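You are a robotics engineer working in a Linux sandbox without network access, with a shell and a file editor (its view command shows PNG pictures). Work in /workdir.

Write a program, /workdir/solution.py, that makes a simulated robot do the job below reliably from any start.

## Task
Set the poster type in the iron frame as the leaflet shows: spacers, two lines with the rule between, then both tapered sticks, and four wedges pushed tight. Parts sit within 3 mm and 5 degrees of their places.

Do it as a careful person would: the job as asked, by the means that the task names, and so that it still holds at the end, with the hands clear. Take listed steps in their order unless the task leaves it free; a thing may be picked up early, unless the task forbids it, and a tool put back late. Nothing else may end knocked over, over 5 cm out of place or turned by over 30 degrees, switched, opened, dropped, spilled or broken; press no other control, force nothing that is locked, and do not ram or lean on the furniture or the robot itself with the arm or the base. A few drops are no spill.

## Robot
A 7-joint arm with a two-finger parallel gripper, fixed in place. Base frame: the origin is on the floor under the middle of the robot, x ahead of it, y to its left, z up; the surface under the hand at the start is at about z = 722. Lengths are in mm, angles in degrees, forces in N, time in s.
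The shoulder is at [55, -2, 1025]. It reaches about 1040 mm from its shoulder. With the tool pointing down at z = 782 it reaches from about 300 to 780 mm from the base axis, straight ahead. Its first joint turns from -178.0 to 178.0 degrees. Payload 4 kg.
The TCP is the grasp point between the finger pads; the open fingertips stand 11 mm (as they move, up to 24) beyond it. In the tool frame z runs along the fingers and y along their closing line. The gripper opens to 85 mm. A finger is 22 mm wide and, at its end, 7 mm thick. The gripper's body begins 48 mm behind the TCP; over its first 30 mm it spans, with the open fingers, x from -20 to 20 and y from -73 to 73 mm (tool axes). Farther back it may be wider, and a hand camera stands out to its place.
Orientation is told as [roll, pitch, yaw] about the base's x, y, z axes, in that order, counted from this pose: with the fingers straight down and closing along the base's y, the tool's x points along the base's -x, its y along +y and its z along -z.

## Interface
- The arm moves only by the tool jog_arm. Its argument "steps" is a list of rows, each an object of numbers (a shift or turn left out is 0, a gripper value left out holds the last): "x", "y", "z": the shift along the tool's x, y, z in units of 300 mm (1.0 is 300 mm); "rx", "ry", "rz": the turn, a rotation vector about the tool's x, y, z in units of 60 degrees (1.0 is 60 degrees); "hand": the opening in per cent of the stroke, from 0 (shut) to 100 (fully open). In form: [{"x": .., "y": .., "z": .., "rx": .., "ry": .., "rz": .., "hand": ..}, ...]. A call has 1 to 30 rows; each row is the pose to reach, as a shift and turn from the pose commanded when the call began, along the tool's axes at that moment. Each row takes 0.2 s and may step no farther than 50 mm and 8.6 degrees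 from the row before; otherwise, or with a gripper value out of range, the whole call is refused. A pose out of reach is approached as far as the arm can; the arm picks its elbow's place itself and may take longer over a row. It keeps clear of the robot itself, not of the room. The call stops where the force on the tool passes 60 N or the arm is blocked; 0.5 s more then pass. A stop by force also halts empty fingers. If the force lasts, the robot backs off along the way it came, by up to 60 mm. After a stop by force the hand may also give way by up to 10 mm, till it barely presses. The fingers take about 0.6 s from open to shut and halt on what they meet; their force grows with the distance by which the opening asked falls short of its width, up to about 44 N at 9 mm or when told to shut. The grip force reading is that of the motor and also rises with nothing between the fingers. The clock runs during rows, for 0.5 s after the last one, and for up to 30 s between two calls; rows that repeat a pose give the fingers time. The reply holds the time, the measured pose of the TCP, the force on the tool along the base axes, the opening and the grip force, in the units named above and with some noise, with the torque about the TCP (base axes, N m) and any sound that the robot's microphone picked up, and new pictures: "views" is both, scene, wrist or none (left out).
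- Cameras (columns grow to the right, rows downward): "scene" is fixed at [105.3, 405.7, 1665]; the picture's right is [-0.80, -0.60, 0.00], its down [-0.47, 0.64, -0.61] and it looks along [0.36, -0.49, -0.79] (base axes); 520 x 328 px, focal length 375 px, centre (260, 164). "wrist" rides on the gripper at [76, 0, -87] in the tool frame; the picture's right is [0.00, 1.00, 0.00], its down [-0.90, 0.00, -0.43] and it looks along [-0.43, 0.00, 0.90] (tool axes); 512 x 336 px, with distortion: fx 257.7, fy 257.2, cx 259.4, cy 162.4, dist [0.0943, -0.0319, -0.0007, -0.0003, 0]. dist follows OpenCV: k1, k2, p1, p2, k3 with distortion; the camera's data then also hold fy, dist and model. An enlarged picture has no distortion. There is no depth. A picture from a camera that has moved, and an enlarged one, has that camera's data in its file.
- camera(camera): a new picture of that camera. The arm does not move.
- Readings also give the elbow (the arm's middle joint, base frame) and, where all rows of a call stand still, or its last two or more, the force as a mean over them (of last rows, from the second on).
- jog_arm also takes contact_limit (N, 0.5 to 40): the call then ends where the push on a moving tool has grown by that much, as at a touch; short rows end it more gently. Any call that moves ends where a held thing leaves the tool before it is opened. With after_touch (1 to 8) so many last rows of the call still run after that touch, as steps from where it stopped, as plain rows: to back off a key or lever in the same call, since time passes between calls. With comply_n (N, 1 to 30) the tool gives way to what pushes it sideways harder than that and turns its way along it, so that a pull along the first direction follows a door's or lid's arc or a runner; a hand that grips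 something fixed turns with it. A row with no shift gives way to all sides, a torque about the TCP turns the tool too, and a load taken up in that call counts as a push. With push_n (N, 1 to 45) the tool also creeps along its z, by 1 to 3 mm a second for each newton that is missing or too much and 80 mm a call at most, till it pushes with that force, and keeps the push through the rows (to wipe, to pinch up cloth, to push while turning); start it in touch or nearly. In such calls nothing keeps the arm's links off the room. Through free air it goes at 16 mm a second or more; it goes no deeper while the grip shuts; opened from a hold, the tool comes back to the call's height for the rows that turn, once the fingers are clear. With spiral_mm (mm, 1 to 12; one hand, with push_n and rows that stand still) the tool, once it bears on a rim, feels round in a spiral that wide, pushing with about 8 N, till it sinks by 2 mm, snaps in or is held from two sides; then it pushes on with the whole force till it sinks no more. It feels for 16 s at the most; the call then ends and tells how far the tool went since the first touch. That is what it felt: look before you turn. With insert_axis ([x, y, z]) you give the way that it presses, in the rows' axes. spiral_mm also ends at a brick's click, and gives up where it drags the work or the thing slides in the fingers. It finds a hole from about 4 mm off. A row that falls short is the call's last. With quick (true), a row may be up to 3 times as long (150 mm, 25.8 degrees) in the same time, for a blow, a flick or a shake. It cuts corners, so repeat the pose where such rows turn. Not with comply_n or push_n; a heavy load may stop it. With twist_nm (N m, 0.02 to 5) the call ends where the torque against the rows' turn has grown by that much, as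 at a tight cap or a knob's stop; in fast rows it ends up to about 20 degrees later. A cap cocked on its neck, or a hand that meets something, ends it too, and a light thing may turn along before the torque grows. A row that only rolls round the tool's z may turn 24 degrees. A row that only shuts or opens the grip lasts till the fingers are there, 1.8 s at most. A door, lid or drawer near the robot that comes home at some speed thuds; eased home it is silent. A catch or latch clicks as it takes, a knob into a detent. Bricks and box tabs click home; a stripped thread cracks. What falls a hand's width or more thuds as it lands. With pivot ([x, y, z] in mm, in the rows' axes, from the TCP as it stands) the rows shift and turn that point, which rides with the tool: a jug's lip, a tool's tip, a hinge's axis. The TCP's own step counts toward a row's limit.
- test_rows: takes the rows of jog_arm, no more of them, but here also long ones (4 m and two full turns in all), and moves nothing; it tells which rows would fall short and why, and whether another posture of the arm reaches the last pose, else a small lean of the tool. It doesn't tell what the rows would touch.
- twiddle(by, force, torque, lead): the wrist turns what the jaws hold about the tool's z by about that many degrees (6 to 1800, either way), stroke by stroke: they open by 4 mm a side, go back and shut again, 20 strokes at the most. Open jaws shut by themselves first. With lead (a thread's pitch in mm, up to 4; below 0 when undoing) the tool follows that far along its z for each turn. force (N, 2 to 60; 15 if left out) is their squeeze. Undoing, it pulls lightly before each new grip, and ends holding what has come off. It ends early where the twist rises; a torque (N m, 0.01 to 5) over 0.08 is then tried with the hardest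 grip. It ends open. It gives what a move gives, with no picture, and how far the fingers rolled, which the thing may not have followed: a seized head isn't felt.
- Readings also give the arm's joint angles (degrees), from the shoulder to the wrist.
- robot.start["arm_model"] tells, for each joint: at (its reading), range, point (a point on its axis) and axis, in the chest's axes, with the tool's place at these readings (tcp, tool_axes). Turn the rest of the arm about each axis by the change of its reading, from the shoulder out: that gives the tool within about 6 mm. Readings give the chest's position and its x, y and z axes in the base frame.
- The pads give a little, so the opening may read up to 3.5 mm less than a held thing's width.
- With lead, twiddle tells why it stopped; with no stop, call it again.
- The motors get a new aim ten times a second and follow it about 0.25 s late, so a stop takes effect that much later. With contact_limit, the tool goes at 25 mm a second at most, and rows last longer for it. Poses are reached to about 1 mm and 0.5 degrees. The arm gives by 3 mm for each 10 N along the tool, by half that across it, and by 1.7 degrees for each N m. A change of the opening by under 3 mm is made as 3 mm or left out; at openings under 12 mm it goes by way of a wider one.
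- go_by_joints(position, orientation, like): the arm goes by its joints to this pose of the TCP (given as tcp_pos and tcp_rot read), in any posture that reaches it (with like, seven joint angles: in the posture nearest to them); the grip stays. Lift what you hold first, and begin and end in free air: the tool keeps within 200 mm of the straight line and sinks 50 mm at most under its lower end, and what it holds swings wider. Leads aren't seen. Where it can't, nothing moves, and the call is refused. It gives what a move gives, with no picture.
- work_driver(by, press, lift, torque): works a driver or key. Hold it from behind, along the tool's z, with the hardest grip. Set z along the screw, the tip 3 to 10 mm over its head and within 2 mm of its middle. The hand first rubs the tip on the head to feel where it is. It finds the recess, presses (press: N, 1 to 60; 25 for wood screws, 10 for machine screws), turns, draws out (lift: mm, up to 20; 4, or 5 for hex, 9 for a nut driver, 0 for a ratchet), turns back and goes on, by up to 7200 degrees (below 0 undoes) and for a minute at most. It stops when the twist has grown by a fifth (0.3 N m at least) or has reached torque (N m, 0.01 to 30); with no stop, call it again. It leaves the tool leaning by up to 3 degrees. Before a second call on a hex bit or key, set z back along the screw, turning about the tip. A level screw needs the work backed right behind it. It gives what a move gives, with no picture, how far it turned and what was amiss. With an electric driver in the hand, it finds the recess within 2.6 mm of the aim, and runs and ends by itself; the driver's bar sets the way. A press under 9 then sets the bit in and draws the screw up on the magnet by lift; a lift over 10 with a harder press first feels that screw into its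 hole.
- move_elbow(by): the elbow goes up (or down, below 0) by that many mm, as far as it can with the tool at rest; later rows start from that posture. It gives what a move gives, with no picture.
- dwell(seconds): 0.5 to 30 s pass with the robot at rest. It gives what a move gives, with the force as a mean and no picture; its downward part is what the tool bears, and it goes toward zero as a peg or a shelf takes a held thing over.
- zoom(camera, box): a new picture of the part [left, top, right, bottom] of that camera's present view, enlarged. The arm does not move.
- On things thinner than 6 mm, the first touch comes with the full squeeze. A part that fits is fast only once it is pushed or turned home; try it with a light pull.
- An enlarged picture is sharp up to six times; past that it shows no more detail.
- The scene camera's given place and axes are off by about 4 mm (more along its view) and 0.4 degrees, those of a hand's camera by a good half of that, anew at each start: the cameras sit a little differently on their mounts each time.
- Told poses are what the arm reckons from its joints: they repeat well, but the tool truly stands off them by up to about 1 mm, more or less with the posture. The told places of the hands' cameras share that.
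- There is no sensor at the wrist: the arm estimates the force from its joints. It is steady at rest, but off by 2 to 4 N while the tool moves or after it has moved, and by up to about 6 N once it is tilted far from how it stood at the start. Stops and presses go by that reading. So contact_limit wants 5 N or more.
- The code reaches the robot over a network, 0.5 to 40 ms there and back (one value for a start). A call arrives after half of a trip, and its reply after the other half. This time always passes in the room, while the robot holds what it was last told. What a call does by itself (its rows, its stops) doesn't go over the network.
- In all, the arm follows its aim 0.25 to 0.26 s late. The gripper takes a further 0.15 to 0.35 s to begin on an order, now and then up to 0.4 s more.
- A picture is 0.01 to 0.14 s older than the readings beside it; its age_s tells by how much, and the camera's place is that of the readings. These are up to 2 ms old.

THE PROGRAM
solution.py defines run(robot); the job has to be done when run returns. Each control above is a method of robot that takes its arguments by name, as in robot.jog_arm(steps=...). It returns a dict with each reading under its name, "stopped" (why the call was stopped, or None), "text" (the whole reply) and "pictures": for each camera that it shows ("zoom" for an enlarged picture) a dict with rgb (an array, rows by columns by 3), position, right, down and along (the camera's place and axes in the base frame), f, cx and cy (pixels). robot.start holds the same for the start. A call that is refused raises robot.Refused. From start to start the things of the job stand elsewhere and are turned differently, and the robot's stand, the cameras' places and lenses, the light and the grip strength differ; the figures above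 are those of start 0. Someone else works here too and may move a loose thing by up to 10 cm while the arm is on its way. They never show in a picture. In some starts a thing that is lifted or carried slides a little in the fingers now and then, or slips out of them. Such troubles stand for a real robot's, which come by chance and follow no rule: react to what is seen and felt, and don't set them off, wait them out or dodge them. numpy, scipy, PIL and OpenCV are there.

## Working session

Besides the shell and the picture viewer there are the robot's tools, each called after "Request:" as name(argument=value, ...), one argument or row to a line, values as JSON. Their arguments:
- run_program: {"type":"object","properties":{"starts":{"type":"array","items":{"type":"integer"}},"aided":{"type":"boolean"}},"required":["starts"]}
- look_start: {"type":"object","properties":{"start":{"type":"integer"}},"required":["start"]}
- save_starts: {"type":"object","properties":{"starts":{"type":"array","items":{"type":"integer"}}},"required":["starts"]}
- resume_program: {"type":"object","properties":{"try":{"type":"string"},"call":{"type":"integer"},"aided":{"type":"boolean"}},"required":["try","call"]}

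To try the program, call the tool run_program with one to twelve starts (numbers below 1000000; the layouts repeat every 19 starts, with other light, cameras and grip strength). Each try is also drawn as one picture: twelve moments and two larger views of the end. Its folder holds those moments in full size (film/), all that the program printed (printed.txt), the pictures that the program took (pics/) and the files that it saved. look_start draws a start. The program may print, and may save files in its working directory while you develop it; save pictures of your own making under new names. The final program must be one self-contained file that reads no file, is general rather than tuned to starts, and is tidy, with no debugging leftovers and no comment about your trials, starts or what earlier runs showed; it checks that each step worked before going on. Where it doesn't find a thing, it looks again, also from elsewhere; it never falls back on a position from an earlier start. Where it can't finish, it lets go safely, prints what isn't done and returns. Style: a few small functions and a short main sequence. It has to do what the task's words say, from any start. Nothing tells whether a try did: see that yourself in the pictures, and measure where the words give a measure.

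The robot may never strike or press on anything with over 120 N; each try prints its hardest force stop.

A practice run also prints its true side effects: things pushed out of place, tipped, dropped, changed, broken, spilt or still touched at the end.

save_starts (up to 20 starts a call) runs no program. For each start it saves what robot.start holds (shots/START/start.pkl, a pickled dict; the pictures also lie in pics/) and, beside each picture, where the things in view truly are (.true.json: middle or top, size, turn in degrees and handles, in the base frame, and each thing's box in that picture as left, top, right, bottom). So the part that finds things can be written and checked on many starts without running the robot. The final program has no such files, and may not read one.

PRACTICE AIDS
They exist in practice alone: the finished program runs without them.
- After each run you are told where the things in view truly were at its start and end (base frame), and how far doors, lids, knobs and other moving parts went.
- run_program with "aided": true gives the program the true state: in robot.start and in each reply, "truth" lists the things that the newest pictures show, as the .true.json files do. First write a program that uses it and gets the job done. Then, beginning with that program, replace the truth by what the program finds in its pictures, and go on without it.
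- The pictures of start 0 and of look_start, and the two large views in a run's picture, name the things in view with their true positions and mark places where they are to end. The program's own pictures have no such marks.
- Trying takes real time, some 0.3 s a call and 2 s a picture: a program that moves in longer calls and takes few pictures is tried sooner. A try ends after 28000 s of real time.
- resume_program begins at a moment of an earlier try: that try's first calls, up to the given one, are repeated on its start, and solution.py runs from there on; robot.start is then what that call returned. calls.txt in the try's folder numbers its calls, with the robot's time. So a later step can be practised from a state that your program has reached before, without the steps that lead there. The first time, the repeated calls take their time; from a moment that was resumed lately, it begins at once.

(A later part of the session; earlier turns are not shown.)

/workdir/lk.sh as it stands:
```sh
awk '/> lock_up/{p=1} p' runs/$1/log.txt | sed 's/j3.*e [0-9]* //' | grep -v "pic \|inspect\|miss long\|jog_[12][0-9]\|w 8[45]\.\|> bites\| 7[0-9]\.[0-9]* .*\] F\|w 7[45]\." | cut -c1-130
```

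Request:
run_program(
  starts=[100,101,102,103,104,105,106,107,108,109,110,111],
  aided=true,
)

```text
start 100: the program ran to its end; ended at 1024 s after 598 calls; force stops 0; side effects: none; picture: runs/017_start100/film.png
truly, at the start (base frame, mm): long spacer middle [607.0, -291.0, 731.0], turned -87.0 degrees; short spacer middle [389.0, 279.0, 731.0], turned -120.0 degrees; letter c block middle [561.0, 335.0, 734.0], turned 148.0 degrees; letter l block middle [293.0, 328.0, 734.0], turned 164.0 degrees; letter a block middle [285.0, 110.0, 734.0], turned -142.0 degrees; letter y block middle [325.0, -25.0, 734.0], turned 94.0 degrees; ampersand block middle [361.0, 410.0, 734.0], turned 83.0 degrees; letter i block middle [594.0, 484.0, 734.0], turned 141.0 degrees; letter n block middle [501.0, 252.0, 734.0], turned -125.0 degrees; letter k block middle [292.0, 249.0, 734.0], turned -122.0 degrees; brass rule middle [566.0, -244.0, 734.0], turned -86.0 degrees; tapered stick middle [512.0, -250.0, 731.0], turned -94.0 degrees; tapered stick middle [450.0, -255.0, 731.0], turned 86.0 degrees; wide wedge middle [299.0, -133.0, 731.0], turned 2.0 degrees; wide wedge middle [369.0, -213.0, 731.0], turned -13.0 degrees; narrow wedge middle [366.0, -288.0, 731.0], turned 27.0 degrees
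truly, at the end (base frame, mm): long spacer middle [588.0, 18.0, 756.0], turned 90.0 degrees; short spacer middle [526.0, 94.0, 756.0], turned 180.0 degrees; letter c block middle [555.0, -46.0, 758.0], turned -90.0 degrees; letter l block middle [555.0, -11.0, 758.0], turned -90.0 degrees; letter a block middle [555.0, 26.0, 758.0], turned -90.0 degrees; letter y block middle [555.0, 67.0, 758.0], turned -90.0 degrees; ampersand block middle [497.0, -40.0, 758.0], turned -90.0 degrees; letter i block middle [497.0, -5.0, 758.0], turned -90.0 degrees; letter n block middle [497.0, 28.0, 758.0], turned -90.0 degrees; letter k block middle [498.0, 69.0, 758.0], turned -90.0 degrees; brass rule middle [526.0, 11.0, 758.0], turned 90.0 degrees; tapered stick middle [463.0, 17.0, 756.0], turned -86.0 degrees; tapered stick middle [510.0, -74.0, 756.0], turned 176.0 degrees; wide wedge middle [478.0, -94.0, 756.0], turned -4.0 degrees; wide wedge middle [443.0, -15.0, 756.0], turned 94.0 degrees; narrow wedge middle [551.0, -99.0, 756.0], turned -4.0 degrees
Y: the grip missed
calls 598 pics 104 real 1821

start 101: the program ran to its end; ended at 1197 s after 685 calls; force stops 0; side effects: none; picture: runs/017_start101/film.png
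truly, at the start (base frame, mm): long spacer middle [709.0, 242.0, 731.0], turned -57.0 degrees; short spacer middle [265.0, 284.0, 731.0], turned 124.0 degrees; letter c block middle [194.0, 505.0, 734.0], turned 168.0 degrees; letter l block middle [7.0, 553.0, 734.0], turned -16.0 degrees; letter a block middle [147.0, 386.0, 734.0], turned -103.0 degrees; letter y block middle [88.0, 505.0, 734.0], turned 151.0 degrees; ampersand block middle [322.0, 545.0, 734.0], turned -134.0 degrees; letter i block middle [375.0, 682.0, 734.0], turned 132.0 degrees; letter n block middle [177.0, 663.0, 734.0], turned -140.0 degrees; letter k block middle [269.0, 629.0, 734.0], turned -36.0 degrees; brass rule middle [658.0, 198.0, 734.0], turned -46.0 degrees; tapered stick middle [641.0, 147.0, 731.0], turned -39.0 degrees; tapered stick middle [558.0, 134.0, 731.0], turned 132.0 degrees; wide wedge middle [339.0, 147.0, 731.0], turned -122.0 degrees; wide wedge middle [518.0, 81.0, 731.0], turned 23.0 degrees; narrow wedge middle [488.0, -9.0, 731.0], turned 22.0 degrees
truly, at the end (base frame, mm): long spacer middle [473.0, 429.0, 756.0], turned 135.0 degrees; short spacer middle [376.0, 439.0, 756.0], turned 45.0 degrees; letter c block middle [496.0, 360.0, 758.0], turned -45.0 degrees; letter l block middle [471.0, 385.0, 758.0], turned -45.0 degrees; letter a block middle [445.0, 411.0, 758.0], turned -45.0 degrees; letter y block middle [416.0, 440.0, 758.0], turned -45.0 degrees; ampersand block middle [451.0, 323.0, 758.0], turned -45.0 degrees; letter i block middle [426.0, 348.0, 758.0], turned 135.0 degrees; letter n block middle [402.0, 372.0, 758.0], turned -45.0 degrees; letter k block middle [373.0, 401.0, 758.0], turned -45.0 degrees; brass rule middle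 [435.0, 380.0, 758.0], turned -45.0 degrees; tapered stick middle [385.0, 340.0, 756.0], turned -41.0 degrees; tapered stick middle [484.0, 308.0, 756.0], turned -139.0 degrees; wide wedge middle [475.0, 272.0, 756.0], turned 41.0 degrees; wide wedge middle [394.0, 304.0, 756.0], turned 139.0 degrees; narrow wedge middle [338.0, 352.0, 756.0], turned 139.0 degrees
Y: the arm met something on its way
Y: the arm met something on its way
wide wedge: the arm met something on its way
calls 685 pics 138 real 2266

start 102: the program ran to its end; ended at 1197 s after 687 calls; force stops 0; side effects: none; picture: runs/017_start102/film.png
truly, at the start (base frame, mm): long spacer middle [605.0, -351.0, 731.0], turned -89.0 degrees; short spacer middle [331.0, 12.0, 731.0], turned -54.0 degrees; letter c block middle [516.0, 172.0, 734.0], turned -143.0 degrees; letter l block middle [530.0, 373.0, 734.0], turned -89.0 degrees; letter a block middle [365.0, 290.0, 734.0], turned -174.0 degrees; letter y block middle [430.0, 211.0, 734.0], turned -121.0 degrees; ampersand block middle [676.0, 206.0, 734.0], turned 134.0 degrees; letter i block middle [744.0, 340.0, 734.0], turned 37.0 degrees; letter n block middle [296.0, 157.0, 734.0], turned -23.0 degrees; letter k block middle [671.0, 288.0, 734.0], turned 42.0 degrees; brass rule middle [556.0, -304.0, 734.0], turned -96.0 degrees; tapered stick middle [510.0, -315.0, 731.0], turned -88.0 degrees; tapered stick middle [449.0, -342.0, 731.0], turned 83.0 degrees; wide wedge middle [329.0, -200.0, 731.0], turned 2.0 degrees; wide wedge middle [347.0, -290.0, 731.0], turned -18.0 degrees; narrow wedge middle [311.0, -359.0, 731.0], turned 18.0 degrees
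truly, at the end (base frame, mm): long spacer middle [588.0, -32.0, 756.0], turned -90.0 degrees; short spacer middle [526.0, 44.0, 756.0], turned 0.0 degrees; letter c block middle [555.0, -96.0, 758.0], turned -90.0 degrees; letter l block middle [555.0, -61.0, 758.0], turned -90.0 degrees; letter a block middle [555.0, -24.0, 758.0], turned -90.0 degrees; letter y block middle [555.0, 17.0, 758.0], turned -90.0 degrees; ampersand block middle [497.0, -90.0, 758.0], turned -90.0 degrees; letter i block middle [497.0, -55.0, 758.0], turned -90.0 degrees; letter n block middle [497.0, -22.0, 758.0], turned -90.0 degrees; letter k block middle [497.0, 19.0, 758.0], turned -90.0 degrees; brass rule middle [526.0, -39.0, 758.0], turned -90.0 degrees; tapered stick middle [463.0, -32.0, 756.0], turned -86.0 degrees; tapered stick middle [510.0, -124.0, 756.0], turned 176.0 degrees; wide wedge middle [478.0, -144.0, 756.0], turned -4.0 degrees; wide wedge middle [443.0, -65.0, 756.0], turned 94.0 degrees; narrow wedge middle [551.0, -149.0, 756.0], turned -4.0 degrees
A: the arm met something on its way
&: the arm met something on its way
stick: the grip missed
calls 687 pics 136 real 2114

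start 103: the program ran to its end; ended at 1134 s after 647 calls; force stops 0; side effects: none; picture: runs/017_start103/film.png
truly, at the start (base frame, mm): long spacer middle [689.0, 245.0, 731.0], turned -43.0 degrees; short spacer middle [209.0, 391.0, 731.0], turned -58.0 degrees; letter c block middle [252.0, 647.0, 734.0], turned -23.0 degrees; letter l block middle [342.0, 601.0, 734.0], turned -143.0 degrees; letter a block middle [214.0, 289.0, 734.0], turned -87.0 degrees; letter y block middle [202.0, 546.0, 734.0], turned 167.0 degrees; ampersand block middle [-9.0, 634.0, 734.0], turned -131.0 degrees; letter i block middle [147.0, 774.0, 734.0], turned 7.0 degrees; letter n block middle [87.0, 555.0, 734.0], turned -170.0 degrees; letter k block middle [80.0, 428.0, 734.0], turned -166.0 degrees; brass rule middle [613.0, 239.0, 734.0], turned -41.0 degrees; tapered stick middle [583.0, 209.0, 731.0], turned -43.0 degrees; tapered stick middle [548.0, 138.0, 731.0], turned 135.0 degrees; wide wedge middle [308.0, 191.0, 731.0], turned 179.0 degrees; wide wedge middle [409.0, 149.0, 731.0], turned 54.0 degrees; narrow wedge middle [460.0, 20.0, 731.0], turned 35.0 degrees
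truly, at the end (base frame, mm): long spacer middle [438.0, 464.0, 756.0], turned 135.0 degrees; short spacer middle [340.0, 475.0, 756.0], turned -135.0 degrees; letter c block middle [460.0, 396.0, 758.0], turned -45.0 degrees; letter l block middle [436.0, 420.0, 758.0], turned -45.0 degrees; letter a block middle [410.0, 446.0, 758.0], turned -45.0 degrees; letter y block middle [380.0, 476.0, 758.0], turned -45.0 degrees; ampersand block middle [415.0, 359.0, 758.0], turned -45.0 degrees; letter i block middle [391.0, 383.0, 758.0], turned -45.0 degrees; letter n block middle [367.0, 407.0, 758.0], turned -45.0 degrees; letter k block middle [338.0, 436.0, 758.0], turned -45.0 degrees; brass rule middle [399.0, 416.0, 758.0], turned 135.0 degrees; tapered stick middle [350.0, 375.0, 756.0], turned -41.0 degrees; tapered stick middle [448.0, 344.0, 756.0], turned -139.0 degrees; wide wedge middle [440.0, 307.0, 756.0], turned 41.0 degrees; wide wedge middle [359.0, 339.0, 756.0], turned 139.0 degrees; narrow wedge middle [303.0, 387.0, 756.0], turned 139.0 degrees
rule: the arm met something on its way
calls 647 pics 108 real 1953

start 104: the program ran to its end; ended at 1129 s after 642 calls; force stops 0; side effects: none; picture: runs/017_start104/film.png
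truly, at the start (base frame, mm): long spacer middle [615.0, -258.0, 731.0], turned -88.0 degrees; short spacer middle [335.0, 213.0, 731.0], turned -76.0 degrees; letter c block middle [335.0, 111.0, 734.0], turned -18.0 degrees; letter l block middle [323.0, 322.0, 734.0], turned 43.0 degrees; letter a block middle [483.0, 391.0, 734.0], turned -137.0 degrees; letter y block middle [594.0, 321.0, 734.0], turned -17.0 degrees; ampersand block middle [386.0, 405.0, 734.0], turned -49.0 degrees; letter i block middle [523.0, 547.0, 734.0], turned 160.0 degrees; letter n block middle [452.0, 218.0, 734.0], turned -58.0 degrees; letter k block middle [761.0, 238.0, 734.0], turned 99.0 degrees; brass rule middle [574.0, -301.0, 734.0], turned -93.0 degrees; tapered stick middle [517.0, -315.0, 731.0], turned -80.0 degrees; tapered stick middle [450.0, -265.0, 731.0], turned 88.0 degrees; wide wedge middle [348.0, -87.0, 731.0], turned -35.0 degrees; wide wedge middle [358.0, -231.0, 731.0], turned 2.0 degrees; narrow wedge middle [359.0, -286.0, 731.0], turned 10.0 degrees
truly, at the end (base frame, mm): long spacer middle [588.0, 18.0, 756.0], turned 90.0 degrees; short spacer middle [526.0, 94.0, 756.0], turned 180.0 degrees; letter c block middle [555.0, -46.0, 758.0], turned -90.0 degrees; letter l block middle [555.0, -11.0, 758.0], turned -90.0 degrees; letter a block middle [555.0, 26.0, 758.0], turned -90.0 degrees; letter y block middle [555.0, 67.0, 758.0], turned -90.0 degrees; ampersand block middle [497.0, -40.0, 758.0], turned -90.0 degrees; letter i block middle [497.0, -5.0, 758.0], turned 90.0 degrees; letter n block middle [497.0, 28.0, 758.0], turned -90.0 degrees; letter k block middle [497.0, 69.0, 758.0], turned -90.0 degrees; brass rule middle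 [526.0, 11.0, 758.0], turned 90.0 degrees; tapered stick middle [463.0, 18.0, 756.0], turned -86.0 degrees; tapered stick middle [510.0, -74.0, 756.0], turned 176.0 degrees; wide wedge middle [443.0, -15.0, 756.0], turned 94.0 degrees; wide wedge middle [478.0, -94.0, 756.0], turned -4.0 degrees; narrow wedge middle [552.0, -99.0, 756.0], turned -4.0 degrees
L: the grip missed
stick: the arm met something on its way
calls 642 pics 121 real 2031

start 105: the program ran to its end; ended at 52 s after 40 calls; force stops 0; side effects: none; picture: runs/017_start105/film.png
truly, at the start (base frame, mm): long spacer middle [816.0, 219.0, 731.0], turned -13.0 degrees; short spacer middle [226.0, 368.0, 731.0], turned -44.0 degrees; letter c block middle [324.0, 623.0, 734.0], turned 134.0 degrees; letter l block middle [340.0, 194.0, 734.0], turned -82.0 degrees; letter a block middle [168.0, 698.0, 734.0], turned 89.0 degrees; letter y block middle [289.0, 448.0, 734.0], turned -82.0 degrees; ampersand block middle [145.0, 500.0, 734.0], turned 5.0 degrees; letter i block middle [217.0, 252.0, 734.0], turned -152.0 degrees; letter n block middle [458.0, 88.0, 734.0], turned 152.0 degrees; letter k block middle [372.0, 418.0, 734.0], turned -138.0 degrees; brass rule middle [725.0, 154.0, 734.0], turned -45.0 degrees; tapered stick middle [704.0, 97.0, 731.0], turned -47.0 degrees; tapered stick middle [645.0, 49.0, 731.0], turned 142.0 degrees; wide wedge middle [544.0, 54.0, 731.0], turned 52.0 degrees; wide wedge middle [496.0, -5.0, 731.0], turned 42.0 degrees; narrow wedge middle [587.0, -38.0, 731.0], turned 27.0 degrees
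truly, at the end (base frame, mm): long spacer middle [816.0, 219.0, 731.0], turned -13.0 degrees; short spacer middle [226.0, 368.0, 731.0], turned -44.0 degrees; letter c block middle [324.0, 623.0, 734.0], turned 134.0 degrees; letter l block middle [340.0, 194.0, 734.0], turned -82.0 degrees; letter y block middle [289.0, 448.0, 734.0], turned -82.0 degrees; ampersand block middle [145.0, 500.0, 734.0], turned 5.0 degrees; letter i block middle [217.0, 252.0, 734.0], turned -152.0 degrees; letter n block middle [458.0, 88.0, 734.0], turned 152.0 degrees; letter k block middle [372.0, 418.0, 734.0], turned -138.0 degrees; brass rule middle [725.0, 154.0, 734.0], turned -45.0 degrees; tapered stick middle [704.0, 97.0, 731.0], turned -47.0 degrees; tapered stick middle [645.0, 49.0, 731.0], turned 142.0 degrees; wide wedge middle [544.0, 54.0, 731.0], turned 52.0 degrees; wide wedge middle [496.0, -5.0, 731.0], turned 42.0 degrees; narrow wedge middle [587.0, -38.0, 731.0], turned 27.0 degrees; narrow wedge middle [660.0, -77.0, 731.0], turned 61.0 degrees
tion.py", line 1045, in run
    try: _run(_Spy(robot))
         ~~~~^^^^^^^^^^^^^
  File "solution.py", line 976, in run
    survey(shop)
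    ~~~~~~^^^^^^
  File "solution.py", line 1012, in g
    try: r = f(*a, **k)
             ~^^^^^^^^^
  File "solution.py", line 573, in survey
    sweeps = sweep(shop, 0), sweep(shop, 1)
                             ~~~~~^^^^^^^^^
  File "solution.py", line 566, in sweep
    arm.glide(arm.leaned(shop.frame @ pose(x, 20 - 50 * side, 250, 180 * side)), 85)
    ~~~~~~~~~^^^^^^^^^^^^^^^^^^^^^^^^^^^^^^^^^^^^^^^^^^^^^^^^^^^^^^^^^^^^^^^^^^^^^^^
  File "solution.py", line 369, in glide
    raise Mishap('the arm fell short')
<run_path>.Mishap: the arm fell short

calls 40 pics 18 real 42

start 106: the program ran to its end; ended at 1097 s after 632 calls; force stops 0; side effects: none; picture: runs/017_start106/film.png
truly, at the start (base frame, mm): long spacer middle [624.0, -409.0, 731.0], turned -91.0 degrees; short spacer middle [382.0, 123.0, 731.0], turned -100.0 degrees; letter c block middle [515.0, 376.0, 734.0], turned 89.0 degrees; letter l block middle [657.0, 231.0, 734.0], turned -44.0 degrees; letter a block middle [643.0, 326.0, 734.0], turned -166.0 degrees; letter y block middle [455.0, 99.0, 734.0], turned 171.0 degrees; ampersand block middle [310.0, 107.0, 734.0], turned -103.0 degrees; letter i block middle [443.0, 299.0, 734.0], turned -39.0 degrees; letter n block middle [361.0, 258.0, 734.0], turned 173.0 degrees; letter k block middle [542.0, 149.0, 734.0], turned -161.0 degrees; brass rule middle [569.0, -410.0, 734.0], turned -85.0 degrees; tapered stick middle [509.0, -393.0, 731.0], turned -89.0 degrees; tapered stick middle [453.0, -352.0, 731.0], turned 88.0 degrees; wide wedge middle [305.0, -292.0, 731.0], turned -15.0 degrees; wide wedge middle [392.0, -296.0, 731.0], turned -32.0 degrees; narrow wedge middle [383.0, -383.0, 731.0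], turned 2.0 degrees
truly, at the end (base frame, mm): long spacer middle [588.0, -82.0, 756.0], turned -90.0 degrees; short spacer middle [526.0, -6.0, 756.0], turned 180.0 degrees; letter c block middle [555.0, -146.0, 758.0], turned -90.0 degrees; letter l block middle [555.0, -111.0, 758.0], turned -90.0 degrees; letter a block middle [555.0, -74.0, 758.0], turned -90.0 degrees; letter y block middle [555.0, -33.0, 758.0], turned -90.0 degrees; ampersand block middle [497.0, -140.0, 758.0], turned -90.0 degrees; letter i block middle [497.0, -105.0, 758.0], turned -90.0 degrees; letter n block middle [497.0, -72.0, 758.0], turned -90.0 degrees; letter k block middle [497.0, -31.0, 758.0], turned -90.0 degrees; brass rule middle [526.0, -89.0, 758.0], turned -90.0 degrees; tapered stick middle [463.0, -82.0, 755.0], turned -86.0 degrees; tapered stick middle [510.0, -174.0, 756.0], turned 176.0 degrees; wide wedge middle [479.0, -194.0, 756.0], turned -4.0 degrees; wide wedge middle [443.0, -114.0, 756.0], turned 94.0 degrees; narrow wedge middle [552.0, -199.0, 756.0], turned -4.0 degrees
long spacer: the arm met something on its way
short spacer: the fingers found no room
calls 632 pics 119 real 2033

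start 107: the program ran to its end; ended at 934 s after 555 calls; force stops 0; side effects: none; picture: runs/017_start107/film.png
truly, at the start (base frame, mm): long spacer middle [754.0, 211.0, 731.0], turned -46.0 degrees; short spacer middle [212.0, 290.0, 731.0], turned -75.0 degrees; letter c block middle [280.0, 670.0, 734.0], turned -114.0 degrees; letter l block middle [331.0, 468.0, 734.0], turned -152.0 degrees; letter a block middle [302.0, 240.0, 734.0], turned 89.0 degrees; letter y block middle [80.0, 551.0, 734.0], turned -139.0 degrees; ampersand block middle [239.0, 458.0, 734.0], turned 123.0 degrees; letter i block middle [199.0, 518.0, 734.0], turned -136.0 degrees; letter n block middle [120.0, 406.0, 734.0], turned 58.0 degrees; letter k block middle [340.0, 620.0, 734.0], turned 58.0 degrees; brass rule middle [707.0, 171.0, 734.0], turned -47.0 degrees; tapered stick middle [653.0, 153.0, 731.0], turned -41.0 degrees; tapered stick middle [631.0, 68.0, 731.0], turned 126.0 degrees; wide wedge middle [406.0, 150.0, 731.0], turned 53.0 degrees; wide wedge middle [481.0, 42.0, 731.0], turned 67.0 degrees; narrow wedge middle [522.0, -20.0, 731.0], turned 49.0 degrees
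truly, at the end (base frame, mm): long spacer middle [508.0, 393.0, 756.0], turned -45.0 degrees; short spacer middle [411.0, 404.0, 756.0], turned -135.0 degrees; letter c block middle [531.0, 325.0, 758.0], turned -45.0 degrees; letter l block middle [507.0, 349.0, 758.0], turned -45.0 degrees; letter a block middle [480.0, 376.0, 758.0], turned -45.0 degrees; letter y block middle [451.0, 405.0, 758.0], turned -45.0 degrees; ampersand block middle [486.0, 288.0, 758.0], turned -45.0 degrees; letter i block middle [461.0, 313.0, 758.0], turned 135.0 degrees; letter n block middle [438.0, 336.0, 758.0], turned -45.0 degrees; letter k block middle [409.0, 365.0, 758.0], turned -45.0 degrees; brass rule middle [470.0, 345.0, 758.0], turned -45.0 degrees; tapered stick middle [421.0, 305.0, 756.0], turned -41.0 degrees; tapered stick middle [519.0, 273.0, 756.0], turned -139.0 degrees; wide wedge middle [429.0, 268.0, 756.0], turned 139.0 degrees; wide wedge middle [510.0, 237.0, 756.0], turned 41.0 degrees; narrow wedge middle [566.0, 285.0, 756.0], turned 41.0 degrees
calls 555 pics 88 real 1636

start 108: the program ran to its end; ended at 256 s after 135 calls; force stops 0; side effects: none; picture: runs/017_start108/film.png
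truly, at the start (base frame, mm): long spacer middle [669.0, 359.0, 731.0], turned -35.0 degrees; short spacer middle [160.0, 482.0, 731.0], turned 18.0 degrees; letter c block middle [93.0, 654.0, 734.0], turned 20.0 degrees; letter l block middle [353.0, 707.0, 734.0], turned 23.0 degrees; letter a block middle [203.0, 600.0, 734.0], turned 144.0 degrees; letter y block middle [129.0, 852.0, 734.0], turned -149.0 degrees; ampersand block middle [247.0, 741.0, 734.0], turned 23.0 degrees; letter i block middle [1.0, 676.0, 734.0], turned 25.0 degrees; letter n block middle [234.0, 355.0, 734.0], turned 157.0 degrees; letter k block middle [73.0, 556.0, 734.0], turned -67.0 degrees; brass rule middle [642.0, 289.0, 734.0], turned -39.0 degrees; tapered stick middle [585.0, 269.0, 731.0], turned -47.0 degrees; tapered stick middle [550.0, 208.0, 731.0], turned 133.0 degrees; wide wedge middle [378.0, 213.0, 731.0], turned 68.0 degrees; wide wedge middle [476.0, 191.0, 731.0], turned 17.0 degrees; narrow wedge middle [503.0, 114.0, 731.0], turned 72.0 degrees
truly, at the end (base frame, mm): long spacer middle [438.0, 534.0, 756.0], turned 135.0 degrees; short spacer middle [340.0, 545.0, 756.0], turned 45.0 degrees; letter c block middle [93.0, 654.0, 734.0], turned 20.0 degrees; letter l block middle [353.0, 707.0, 734.0], turned 23.0 degrees; letter a block middle [203.0, 600.0, 734.0], turned 144.0 degrees; letter y block middle [152.0, 446.0, 734.0], turned -105.0 degrees; ampersand block middle [247.0, 741.0, 734.0], turned 23.0 degrees; letter i block middle [1.0, 676.0, 734.0], turned 25.0 degrees; letter n block middle [234.0, 355.0, 734.0], turned 157.0 degrees; letter k block middle [73.0, 556.0, 734.0], turned -67.0 degrees; brass rule middle [642.0, 289.0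, 734.0], turned -39.0 degrees; tapered stick middle [585.0, 269.0, 731.0], turned -47.0 degrees; tapered stick middle [550.0, 208.0, 731.0], turned 133.0 degrees; wide wedge middle [378.0, 213.0, 731.0], turned 68.0 degrees; wide wedge middle [476.0, 191.0, 731.0], turned 17.0 degrees
Y: the arm fell short
^^^^^^^
  File "solution.py", line 1012, in g
    try: r = f(*a, **k)
             ~^^^^^^^^^
  File "solution.py", line 970, in recover
    survey(shop)
    ~~~~~~^^^^^^
  File "solution.py", line 1012, in g
    try: r = f(*a, **k)
             ~^^^^^^^^^
  File "solution.py", line 573, in survey
    sweeps = sweep(shop, 0), sweep(shop, 1)
             ~~~~~^^^^^^^^^
  File "solution.py", line 566, in sweep
    arm.glide(arm.leaned(shop.frame @ pose(x, 20 - 50 * side, 250, 180 * side)), 85)
    ~~~~~~~~~^^^^^^^^^^^^^^^^^^^^^^^^^^^^^^^^^^^^^^^^^^^^^^^^^^^^^^^^^^^^^^^^^^^^^^^
  File "solution.py", line 369, in glide
    raise Mishap('the arm fell short')
<run_path>.Mishap: the arm fell short

calls 135 pics 34 real 712

start 109: the program ran to its end; ended at 55 s after 40 calls; force stops 0; side effects: none; picture: runs/017_start109/film.png
truly, at the start (base frame, mm): long spacer middle [767.0, 248.0, 731.0], turned -39.0 degrees; short spacer middle [250.0, 501.0, 731.0], turned -44.0 degrees; letter c block middle [117.0, 675.0, 734.0], turned -91.0 degrees; letter l block middle [376.0, 174.0, 734.0], turned -128.0 degrees; letter a block middle [403.0, 538.0, 734.0], turned 128.0 degrees; letter y block middle [355.0, 704.0, 734.0], turned -30.0 degrees; ampersand block middle [195.0, 612.0, 734.0], turned -142.0 degrees; letter i block middle [306.0, 804.0, 734.0], turned -19.0 degrees; letter n block middle [291.0, 291.0, 734.0], turned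 -68.0 degrees; letter k block middle [173.0, 420.0, 734.0], turned -137.0 degrees; brass rule middle [727.0, 220.0, 734.0], turned -35.0 degrees; tapered stick middle [693.0, 174.0, 731.0], turned -49.0 degrees; tapered stick middle [653.0, 107.0, 731.0], turned 141.0 degrees; wide wedge middle [515.0, 116.0, 731.0], turned 55.0 degrees; wide wedge middle [554.0, 69.0, 731.0], turned 56.0 degrees; narrow wedge middle [553.0, -10.0, 731.0], turned 55.0 degrees
truly, at the end (base frame, mm): long spacer middle [767.0, 248.0, 731.0], turned -39.0 degrees; short spacer middle [250.0, 501.0, 731.0], turned -44.0 degrees; letter c block middle [117.0, 675.0, 734.0], turned -91.0 degrees; letter l block middle [376.0, 174.0, 734.0], turned -128.0 degrees; letter a block middle [403.0, 538.0, 734.0], turned 128.0 degrees; letter y block middle [355.0, 704.0, 734.0], turned -30.0 degrees; ampersand block middle [195.0, 612.0, 734.0], turned -142.0 degrees; letter i block middle [306.0, 804.0, 734.0], turned -19.0 degrees; letter n block middle [291.0, 291.0, 734.0], turned -68.0 degrees; letter k block middle [173.0, 420.0, 734.0], turned -137.0 degrees; brass rule middle [727.0, 220.0, 734.0], turned -35.0 degrees; tapered stick middle [693.0, 174.0, 731.0], turned -49.0 degrees; tapered stick middle [653.0, 107.0, 731.0], turned 141.0 degrees; wide wedge middle [515.0, 116.0, 731.0], turned 55.0 degrees; wide wedge middle [554.0, 69.0, 731.0], turned 56.0 degrees; narrow wedge middle [553.0, -10.0, 731.0], turned 55.0 degrees
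tion.py", line 1045, in run
    try: _run(_Spy(robot))
         ~~~~^^^^^^^^^^^^^
  File "solution.py", line 976, in run
    survey(shop)
    ~~~~~~^^^^^^
  File "solution.py", line 1012, in g
    try: r = f(*a, **k)
             ~^^^^^^^^^
  File "solution.py", line 573, in survey
    sweeps = sweep(shop, 0), sweep(shop, 1)
                             ~~~~~^^^^^^^^^
  File "solution.py", line 566, in sweep
    arm.glide(arm.leaned(shop.frame @ pose(x, 20 - 50 * side, 250, 180 * side)), 85)
    ~~~~~~~~~^^^^^^^^^^^^^^^^^^^^^^^^^^^^^^^^^^^^^^^^^^^^^^^^^^^^^^^^^^^^^^^^^^^^^^^
  File "solution.py", line 369, in glide
    raise Mishap('the arm fell short')
<run_path>.Mishap: the arm fell short

calls 40 pics 18 real 48

start 110: the program ran to its end; ended at 1045 s after 612 calls; force stops 0; side effects: none; picture: runs/017_start110/film.png
truly, at the start (base frame, mm): long spacer middle [606.0, -294.0, 731.0], turned -91.0 degrees; short spacer middle [479.0, 230.0, 731.0], turned -85.0 degrees; letter c block middle [574.0, 375.0, 734.0], turned 172.0 degrees; letter l block middle [671.0, 158.0, 734.0], turned -50.0 degrees; letter a block middle [551.0, 191.0, 734.0], turned -28.0 degrees; letter y block middle [425.0, 492.0, 734.0], turned -101.0 degrees; ampersand block middle [682.0, 377.0, 734.0], turned 56.0 degrees; letter i block middle [371.0, 395.0, 734.0], turned -173.0 degrees; letter n block middle [333.0, 38.0, 734.0], turned -136.0 degrees; letter k block middle [410.0, 310.0, 734.0], turned 54.0 degrees; brass rule middle [555.0, -290.0, 734.0], turned -88.0 degrees; tapered stick middle [513.0, -246.0, 731.0], turned -88.0 degrees; tapered stick middle [449.0, -297.0, 731.0], turned 79.0 degrees; wide wedge middle [291.0, -57.0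, 731.0], turned 0.0 degrees; wide wedge middle [323.0, -244.0, 731.0], turned -20.0 degrees; narrow wedge middle [382.0, -250.0, 731.0], turned 92.0 degrees
truly, at the end (base frame, mm): long spacer middle [588.0, 18.0, 756.0], turned 90.0 degrees; short spacer middle [526.0, 94.0, 756.0], turned 180.0 degrees; letter c block middle [555.0, -46.0, 758.0], turned -90.0 degrees; letter l block middle [555.0, -11.0, 758.0], turned -90.0 degrees; letter a block middle [555.0, 25.0, 758.0], turned -90.0 degrees; letter y block middle [555.0, 67.0, 758.0], turned -90.0 degrees; ampersand block middle [497.0, -40.0, 758.0], turned -90.0 degrees; letter i block middle [497.0, -5.0, 758.0], turned 90.0 degrees; letter n block middle [497.0, 28.0, 758.0], turned -90.0 degrees; letter k block middle [497.0, 69.0, 758.0], turned -90.0 degrees; brass rule middle [526.0, 11.0, 758.0], turned 90.0 degrees; tapered stick middle [463.0, 17.0, 755.0], turned -86.0 degrees; tapered stick middle [511.0, -74.0, 756.0], turned 176.0 degrees; wide wedge middle [443.0, -15.0, 756.0], turned 94.0 degrees; wide wedge middle [478.0, -94.0, 756.0], turned -4.0 degrees; narrow wedge middle [551.0, -99.0, 756.0], turned -4.0 degrees
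Y: the arm met something on its way
calls 612 pics 106 real 1974

start 111: the program ran to its end; ended at 1099 s after 625 calls; force stops 0; side effects: none; picture: runs/017_start111/film.png
truly, at the start (base frame, mm): long spacer middle [736.0, 281.0, 731.0], turned -52.0 degrees; short spacer middle [247.0, 337.0, 731.0], turned -81.0 degrees; letter c block middle [301.0, 634.0, 734.0], turned 138.0 degrees; letter l block middle [128.0, 590.0, 734.0], turned 98.0 degrees; letter a block middle [315.0, 522.0, 734.0], turned -84.0 degrees; letter y block middle [450.0, 757.0, 734.0], turned 61.0 degrees; ampersand block middle [322.0, 756.0, 734.0], turned 141.0 degrees; letter i block middle [212.0, 449.0, 734.0], turned -107.0 degrees; letter n block middle [30.0, 582.0, 734.0], turned -28.0 degrees; letter k block middle [196.0, 647.0, 734.0], turned -133.0 degrees; brass rule middle [702.0, 252.0, 734.0], turned -45.0 degrees; tapered stick middle [682.0, 197.0, 731.0], turned -34.0 degrees; tapered stick middle [612.0, 166.0, 731.0], turned 133.0 degrees; wide wedge middle [464.0, 145.0, 731.0], turned 2.0 degrees; wide wedge middle [524.0, 79.0, 731.0], turned 46.0 degrees; narrow wedge middle [585.0, 77.0, 731.0], turned 48.0 degrees
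truly, at the end (base frame, mm): long spacer middle [508.0, 464.0, 756.0], turned 135.0 degrees; short spacer middle [411.0, 474.0, 756.0], turned -135.0 degrees; letter c block middle [531.0, 396.0, 758.0], turned -45.0 degrees; letter l block middle [506.0, 420.0, 758.0], turned -45.0 degrees; letter a block middle [480.0, 446.0, 758.0], turned -45.0 degrees; letter y block middle [451.0, 476.0, 758.0], turned -45.0 degrees; ampersand block middle [486.0, 359.0, 758.0], turned -45.0 degrees; letter i block middle [461.0, 383.0, 758.0], turned 135.0 degrees; letter n block middle [438.0, 407.0, 758.0], turned -45.0 degrees; letter k block middle [409.0, 436.0, 758.0], turned -45.0 degrees; brass rule middle [470.0, 416.0, 758.0], turned -45.0 degrees; tapered stick middle [420.0, 376.0, 756.0], turned -41.0 degrees; tapered stick middle [520.0, 344.0, 756.0], turned -139.0 degrees; wide wedge middle [429.0, 339.0, 756.0], turned 139.0 degrees; wide wedge middle [511.0, 308.0, 756.0], turned 41.0 degrees; narrow wedge middle [566.0, 356.0, 756.0], turned 41.0 degrees
Y: the arm met something on its way
calls 625 pics 105 real 2014
```

```bash
cd /workdir && for s in 105 109; do echo == $s; tail -12 runs/017_start$s/log.txt | grep -v "pic " | cut -c1-260; done; echo == 108; grep -n "^ *!" -B6 runs/017_start108/log.txt | grep -v "pic " | cut -c1-300 | head -30
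```

```text
== 105
  #31 t=44 jog_6  [-49.7  19.9 248.9   0.1   0.   -0.2] F [0.3, 0.27, 0.32] w 84.6 0.0 j3 -14.0 j7 90.7 e 1369 
  #33 t=46 jog_6  [ 90.4  19.1 249.9  -0.3   0.4   0.1] F [-0.73, 1.09, -0.54] w 84.6 0.2 j3 -13.4 j7 105.1 e 1349 
  #35 t=47 jog_6  [229.4  20.5 250.8   0.1  -0.2   0.1] F [0.91, 0.04, 0.21] w 84.6 0.0 j3 -12.4 j7 118.4 e 1293 
  #37 t=49 jog_6  [370.4  20.4 250.   -0.9 -10.   11.3] F [0.02, -1.31, -0.39] w 84.6 0.0 j3 -12.6 j7 127.8 e 1286 
  #39 t=51 jog_20  [369.    5.5 249.  -51.3  -5.2   6.4] F [-1.0, -1.4, -0.7] w 84.6 0.0 j3 -0.1 j7 80.8 e 1189  out of reach, approached as far as the arm can=row 8 (row 8: joint 4 at its end (1 is at the shoulder); short by 1.0 mm and 7.0 degrees)
  #40 t=52 jog_20  [368.4   3.6 249.1 -54.7  -4.7   6.4] F [0.1, 0.9, -1.2] w 84.6 0.1 j3 -0.1 j7 77.4 e 1189  out of reach, approached as far as the arm can=row 1 (row 1: joint 4 at its end (1 is at the shoulder); short by 1.0 mm and 4.0 degrees)
! survey Mishap('the arm fell short')
== 109
  #31 t=46 jog_6  [-50.1  20.  250.   -0.2   0.2  -0.1] F [1.23, -1.04, 0.98] w 85.3 0.2 j3 -0.2 j7 91.0 e 1341 
  #33 t=48 jog_6  [ 89.9  20.4 250.5  -0.   -0.2   0.3] F [0.01, -1.16, 1.35] w 85.3 0.1 j3 1.8 j7 105.0 e 1326 
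  #35 t=50 jog_6  [230.   20.1 249.2   0.1  -2.1   4.2] F [0.57, -1.91, 1.45] w 85.3 0.1 j3 1.2 j7 116.9 e 1300 
  #37 t=52 jog_6  [370.1  19.7 249.7  -1.   -8.8  12.4] F [1.24, -1.56, 1.65] w 85.3 0.0 j3 0.5 j7 126.4 e 1278 
  #39 t=54 jog_20  [368.8   6.  248.9 -44.   -5.3   7.8] F [0.5, -1.5, 0.2] w 85.3 0.0 j3 11.3 j7 82.7 e 1191  out of reach, approached as far as the arm can=row 7 (row 7: joint 4 at its end (1 is at the shoulder); short by 1.0 mm and 7.0 degrees)
  #40 t=55 jog_21  [368.    4.6 248.  -47.6  -5.    7.8] F [0.4, -1.1, 0.9] w 85.3 0.0 j3 12.5 j7 79.1 e 1189  out of reach, approached as far as the arm can=row 1 (row 1: joint 4 at its end (1 is at the shoulder); short by 1.0 mm and 4.0 degrees)
! survey Mishap('the arm fell short')
== 108
169-    #122 t=226 jog_11 6 [-191.9 -190.6    3.7 -149.4    0.4    0. ] F [-1.4, 2.22, 0.38] w 64.0 0.0 j3 -41.0 j7 43.0 e 1277 
170-    #123 t=229 jog_3  [-191.9 -190.5    4.  -149.4    0.4    0. ] F [-1.29, 2.05, 0.53] w 50.0 20.8 j3 -41.1 j7 43.0 e 1277 
171-    #124 t=230 jog_6  [-192.2 -190.3   71.8 -149.4    0.4   -0.1] F [-0.36, 2.74, -2.48] w 50.0 20.7 j3 -46.0 j7 48.1 e 1313 
172-  > put_in  Y
173-    #125 t=235 jog_20  [-89.8 -19.   71.  -32.2   0.3  -0.1] F [-0.9, 2.9, -1.4] w 50.0 20.8 j3 -97.1 j7 175.2 e 1073  out of reach, approached as far as the arm can=row 17 (row 17: joint 7 at its end (1 is at the shoulder); short by 4.0 mm and 3.0 degrees)
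174-    #126 t=236 jog_7  [-88.8 -18.   70.7 -32.3   0.3   0. ] F [-1.6, 2.7, -0.7] w 50.0 20.7 j3 -106.4 j7 175.0 e 1032  out of reach, approached as far as the arm can=row 1 (row 1: joint 7 at its end (1 is at the shoulder); short by 10.0 mm and 6.0 degrees)
175:  ! put_in Mishap('the arm fell short')
176:! set_part Mishap('the arm fell short')
--
186-    #133 t=252 jog_9  [ -0.1  15.5 169.3 -89.8  -0.2   0.1] F [0.05, 1.88, -2.13] w 85.2 0.1 j3 -82.9 j7 135.9 e 1193 
188-  < inspect [74.7 62. ]
189-    miss long[0.4 0.  0. ] shor[ 0.5 -1.6 -0. ]
190-  > survey 
191-    #135 t=256 jog_17  [-313.2   19.1  223.2  -24.9   13.4   14.9] F [-0.9, 0.1, -0.7] w 85.2 0.0 j3 -94.7 j7 175.8 e 1169  out of reach, approached as far as the arm can=row 11 (row 11: joint 7 at its end (1 is at the shoulder); short by 33.0 mm and 6.0 degrees)
192:  ! survey Mishap('the arm fell short')
193:! recover Mishap('the arm fell short')
```

```bash
cd /workdir && for s in 100 101 102 103 104 106 110 111; do echo == $s; awk '{b[NR]=$0} /^ *!/ && !/set_part/ && prev!~/^ *!/ {for(i=NR-3;i<=NR;i++) print b[i]} {prev=$0}' runs/017_start$s/log.txt | sed 's/j3.*e [0-9]* //; s/^ *//' | cut -c1-190; done
```

```text
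== 100
#120 t=216 jog_11 6 [  21.7 -186.6    4.4 -175.8   -0.2    0.1] F [0.92, 0.65, 0.39] w 64.0 0.0 
#121 t=219 jog_3  [  21.8 -186.5    4.4 -175.8   -0.2    0.1] F [0.9, 0.6, 0.41] w 0.0 30.0 
#122 t=220 jog_3  [  21.8 -186.5    4.4 -175.8   -0.2    0.1] F [0.95, 0.6, 0.37] w 64.9 0.0 
! take Mishap('the grip missed')
== 101
#111 t=197 jog_10 6 [-346.9 -142.5    3.8   16.2    0.     0.1] F [-2.38, -0.05, -0.99] w 64.5 0.1 
#112 t=199 jog_3  [-346.9 -142.5    4.    16.2    0.     0.1] F [-2.62, -0.97, -0.29] w 50.0 19.8 
#113 t=200 jog_6  [-346.4 -143.    71.3   16.2    0.     0.3] F [-1.6, 1.1, -1.1] w 36.8 2.4 stopped in row 5: the held thing left the tool; the commanded pose is now the measured one
! take Mishap('the arm met something on its way')
#151 t=279 jog_11 6 [-346.4 -141.2    3.4   16.1   -0.2   -0.1] F [-1.31, 0.86, -0.73] w 64.5 0.0 
#152 t=281 jog_3  [-347.3 -141.8    3.6   16.1   -0.2   -0.1] F [-2.0, 0.64, -0.41] w 50.0 20.1 
#153 t=282 jog_6  [-347.  -141.2   72.8   16.1   -0.2   -0.3] F [-0.85, 0.49, -0.61] w 38.0 1.3 stopped in row 6: the held thing left the tool; the commanded pose is now the measured one
! take Mishap('the arm met something on its way')
#510 t=890 jog_11 6 [  82.7 -217.8   10.9 -166.9    0.2   -0.3] F [-1.14, 2.15, 0.05] w 56.1 0.0 
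#511 t=892 jog_3  [  82.8 -217.9   11.  -166.9    0.2   -0.3] F [-1.02, 2.33, 0.33] w 42.0 20.3 
#512 t=893 jog_6  [  82.6 -217.9   72.3 -166.9    0.3   -0.3] F [-0.6, 2.4, 0.6] w 0.0 10.5 stopped in row 5: the held thing left the tool; the commanded pose is now the measured one
! take Mishap('the arm met something on its way')
== 102
#137 t=235 jog_6  [-343.6 -146.4   72.1  -84.3    0.2    0.4] F [0.33, 0.55, 1.26] w 49.9 30.4 
> put_in  A
#138 t=237 jog_15  [-152.1  -42.4   70.6  -35.7    0.2    0.1] F [1.2, 0.7, 1.4] w 38.9 0.1 stopped in row 8: the held thing left the tool; the commanded pose is now the measured one
! put_in Mishap('the arm met something on its way')
#373 t=636 jog_10 6 [-259.   163.7    4.4   44.    -0.1    0.1] F [-0.8, 0.8, 1.6] w 64.3 0.0 
#374 t=638 jog_3  [-259.   163.7    4.5   44.4   -0.1    0.2] F [-0.73, 0.0, 1.96] w 49.9 31.1 
#375 t=639 jog_6  [-259.6  163.6   71.8   44.3   -0.3   -0. ] F [-0.22, -0.1, 0.28] w 38.9 0.7 stopped in row 6: the held thing left the tool; the commanded pose is now the measured one
! take Mishap('the arm met something on its way')
#467 t=814 jog_10 6 [ 253.7   -2.4   13.5 -177.8    0.1    0. ] F [0.45, -1.4, -0.03] w 35.2 0.0 
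#468 t=815 jog_3  [ 253.4   -2.4   13.5 -177.8    0.2   -0.2] F [1.34, -0.01, 0.64] w 0.0 23.0 
#469 t=817 jog_3  [ 253.4   -2.4   13.5 -177.8    0.2   -0.2] F [1.38, 0.24, 0.76] w 34.8 0.0 
! take Mishap('the grip missed')
== 103
#241 t=417 jog_10 6 [ 261.8   40.1    6.7 -176.4   -0.1   -0.3] F [2.2, 0.08, 2.67] w 21.6 0.0 
#242 t=419 jog_3  [ 261.8   40.1    6.7 -176.4   -0.1   -0.3] F [2.17, 0.19, 2.76] w 8.1 35.6 
#243 t=420 jog_6  [ 261.9   40.3   72.6 -176.4   -0.1   -0.3] F [1.86, -0.02, -0.13] w 0.0 29.0 stopped in row 6: the held thing left the tool; the commanded pose is now the measured one
! take Mishap('the arm met something on its way')
== 104
#170 t=301 jog_10 6 [-324.8 -189.8    4.3  -46.4    0.    -0.2] F [-0.25, -0.46, 0.01] w 64.4 0.1 
#171 t=303 jog_3  [-324.8 -189.8    4.4  -46.4    0.    -0.2] F [-0.28, -0.35, 0.07] w 0.0 29.5 
#172 t=305 jog_3  [-324.8 -189.8    4.4  -46.4    0.    -0.2] F [-0.27, -0.37, 0.06] w 64.4 0.1 
! take Mishap('the grip missed')
#425 t=749 jog_10 6 [ 304.5    4.3   13.5 -169.5    0.     0.1] F [-1.27, 0.69, 0.43] w 35.6 0.0 
#426 t=750 jog_3  [ 304.5    4.4   13.5 -169.5    0.     0.1] F [-1.25, 0.66, 0.48] w 21.6 36.7 
#427 t=752 jog_5  [ 304.3    3.9   71.6 -169.5    0.     0.1] F [0.14, -0.34, 0.76] w 0.0 29.2 stopped in row 5: the held thing left the tool; the commanded pose is now the measured one
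! take Mishap('the arm met something on its way')
== 106
#61 t=114 jog_6  [306.2 113.2  72.6 179.   -0.2   0.1] F [2.67, -1.93, -0.57] w 14.7 34.9 
> put_in  long spacer
#62 t=116 jog_11  [ 83.7  74.1  73.  178.   -0.1  -0.3] F [0.6, -1.5, -0.7] w 0.0 28.2 stopped in row 7: the held thing left the tool; the commanded pose is now the measured one
! put_in Mishap('the arm met something on its way')
#158 t=293 jog_3  [-96.7 -55.3  50.3 -89.8  -0.2   0.1] F [1.05, -0.72, 1.12] w 0.0 28.1 
#159 t=294 jog_2  [-97.6 -54.4  49.7 -89.8  -0.2   0.1] F [1.5, -0.9, -0.1] w 0.0 27.8 
#160 t=296 jog_10 6 [-97.4 -55.1  30.3 -90.2   0.3  -0.1] F [2.0, -1.8, 1.5] w 0.0 27.4 stopped in row 9: TOUCH
! push Mishap('the fingers found no room')
== 110
#125 t=223 jog_6  [-495.3  -87.6   71.6  -11.2    0.3   -0.3] F [-1.6, -0.19, -1.52] w 50.0 28.4 
> put_in  Y
#126 t=225 jog_14  [-396.4  -61.4   71.6   -6.5    0.4    0. ] F [-0.7, 0.2, -0.4] w 0.0 23.3 stopped in row 3: the held thing left the tool; the commanded pose is now the measured one
! put_in Mishap('the arm met something on its way')
== 111
#140 t=254 jog_10 6 [-310.3 -129.8    3.5  -30.4    0.     0. ] F [0.57, 0.51, 1.34] w 64.0 0.0 
#141 t=256 jog_3  [-310.3 -129.8    3.6  -30.4    0.     0. ] F [0.68, 0.54, 1.4] w 50.1 31.8 
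#142 t=258 jog_6  [-310.3 -129.7   72.4  -30.4    0.    -0.1] F [0.67, -1.08, -0.54] w 35.6 2.3 stopped in row 6: the held thing left the tool; the commanded pose is now the measured one
! take Mishap('the arm met something on its way')
```

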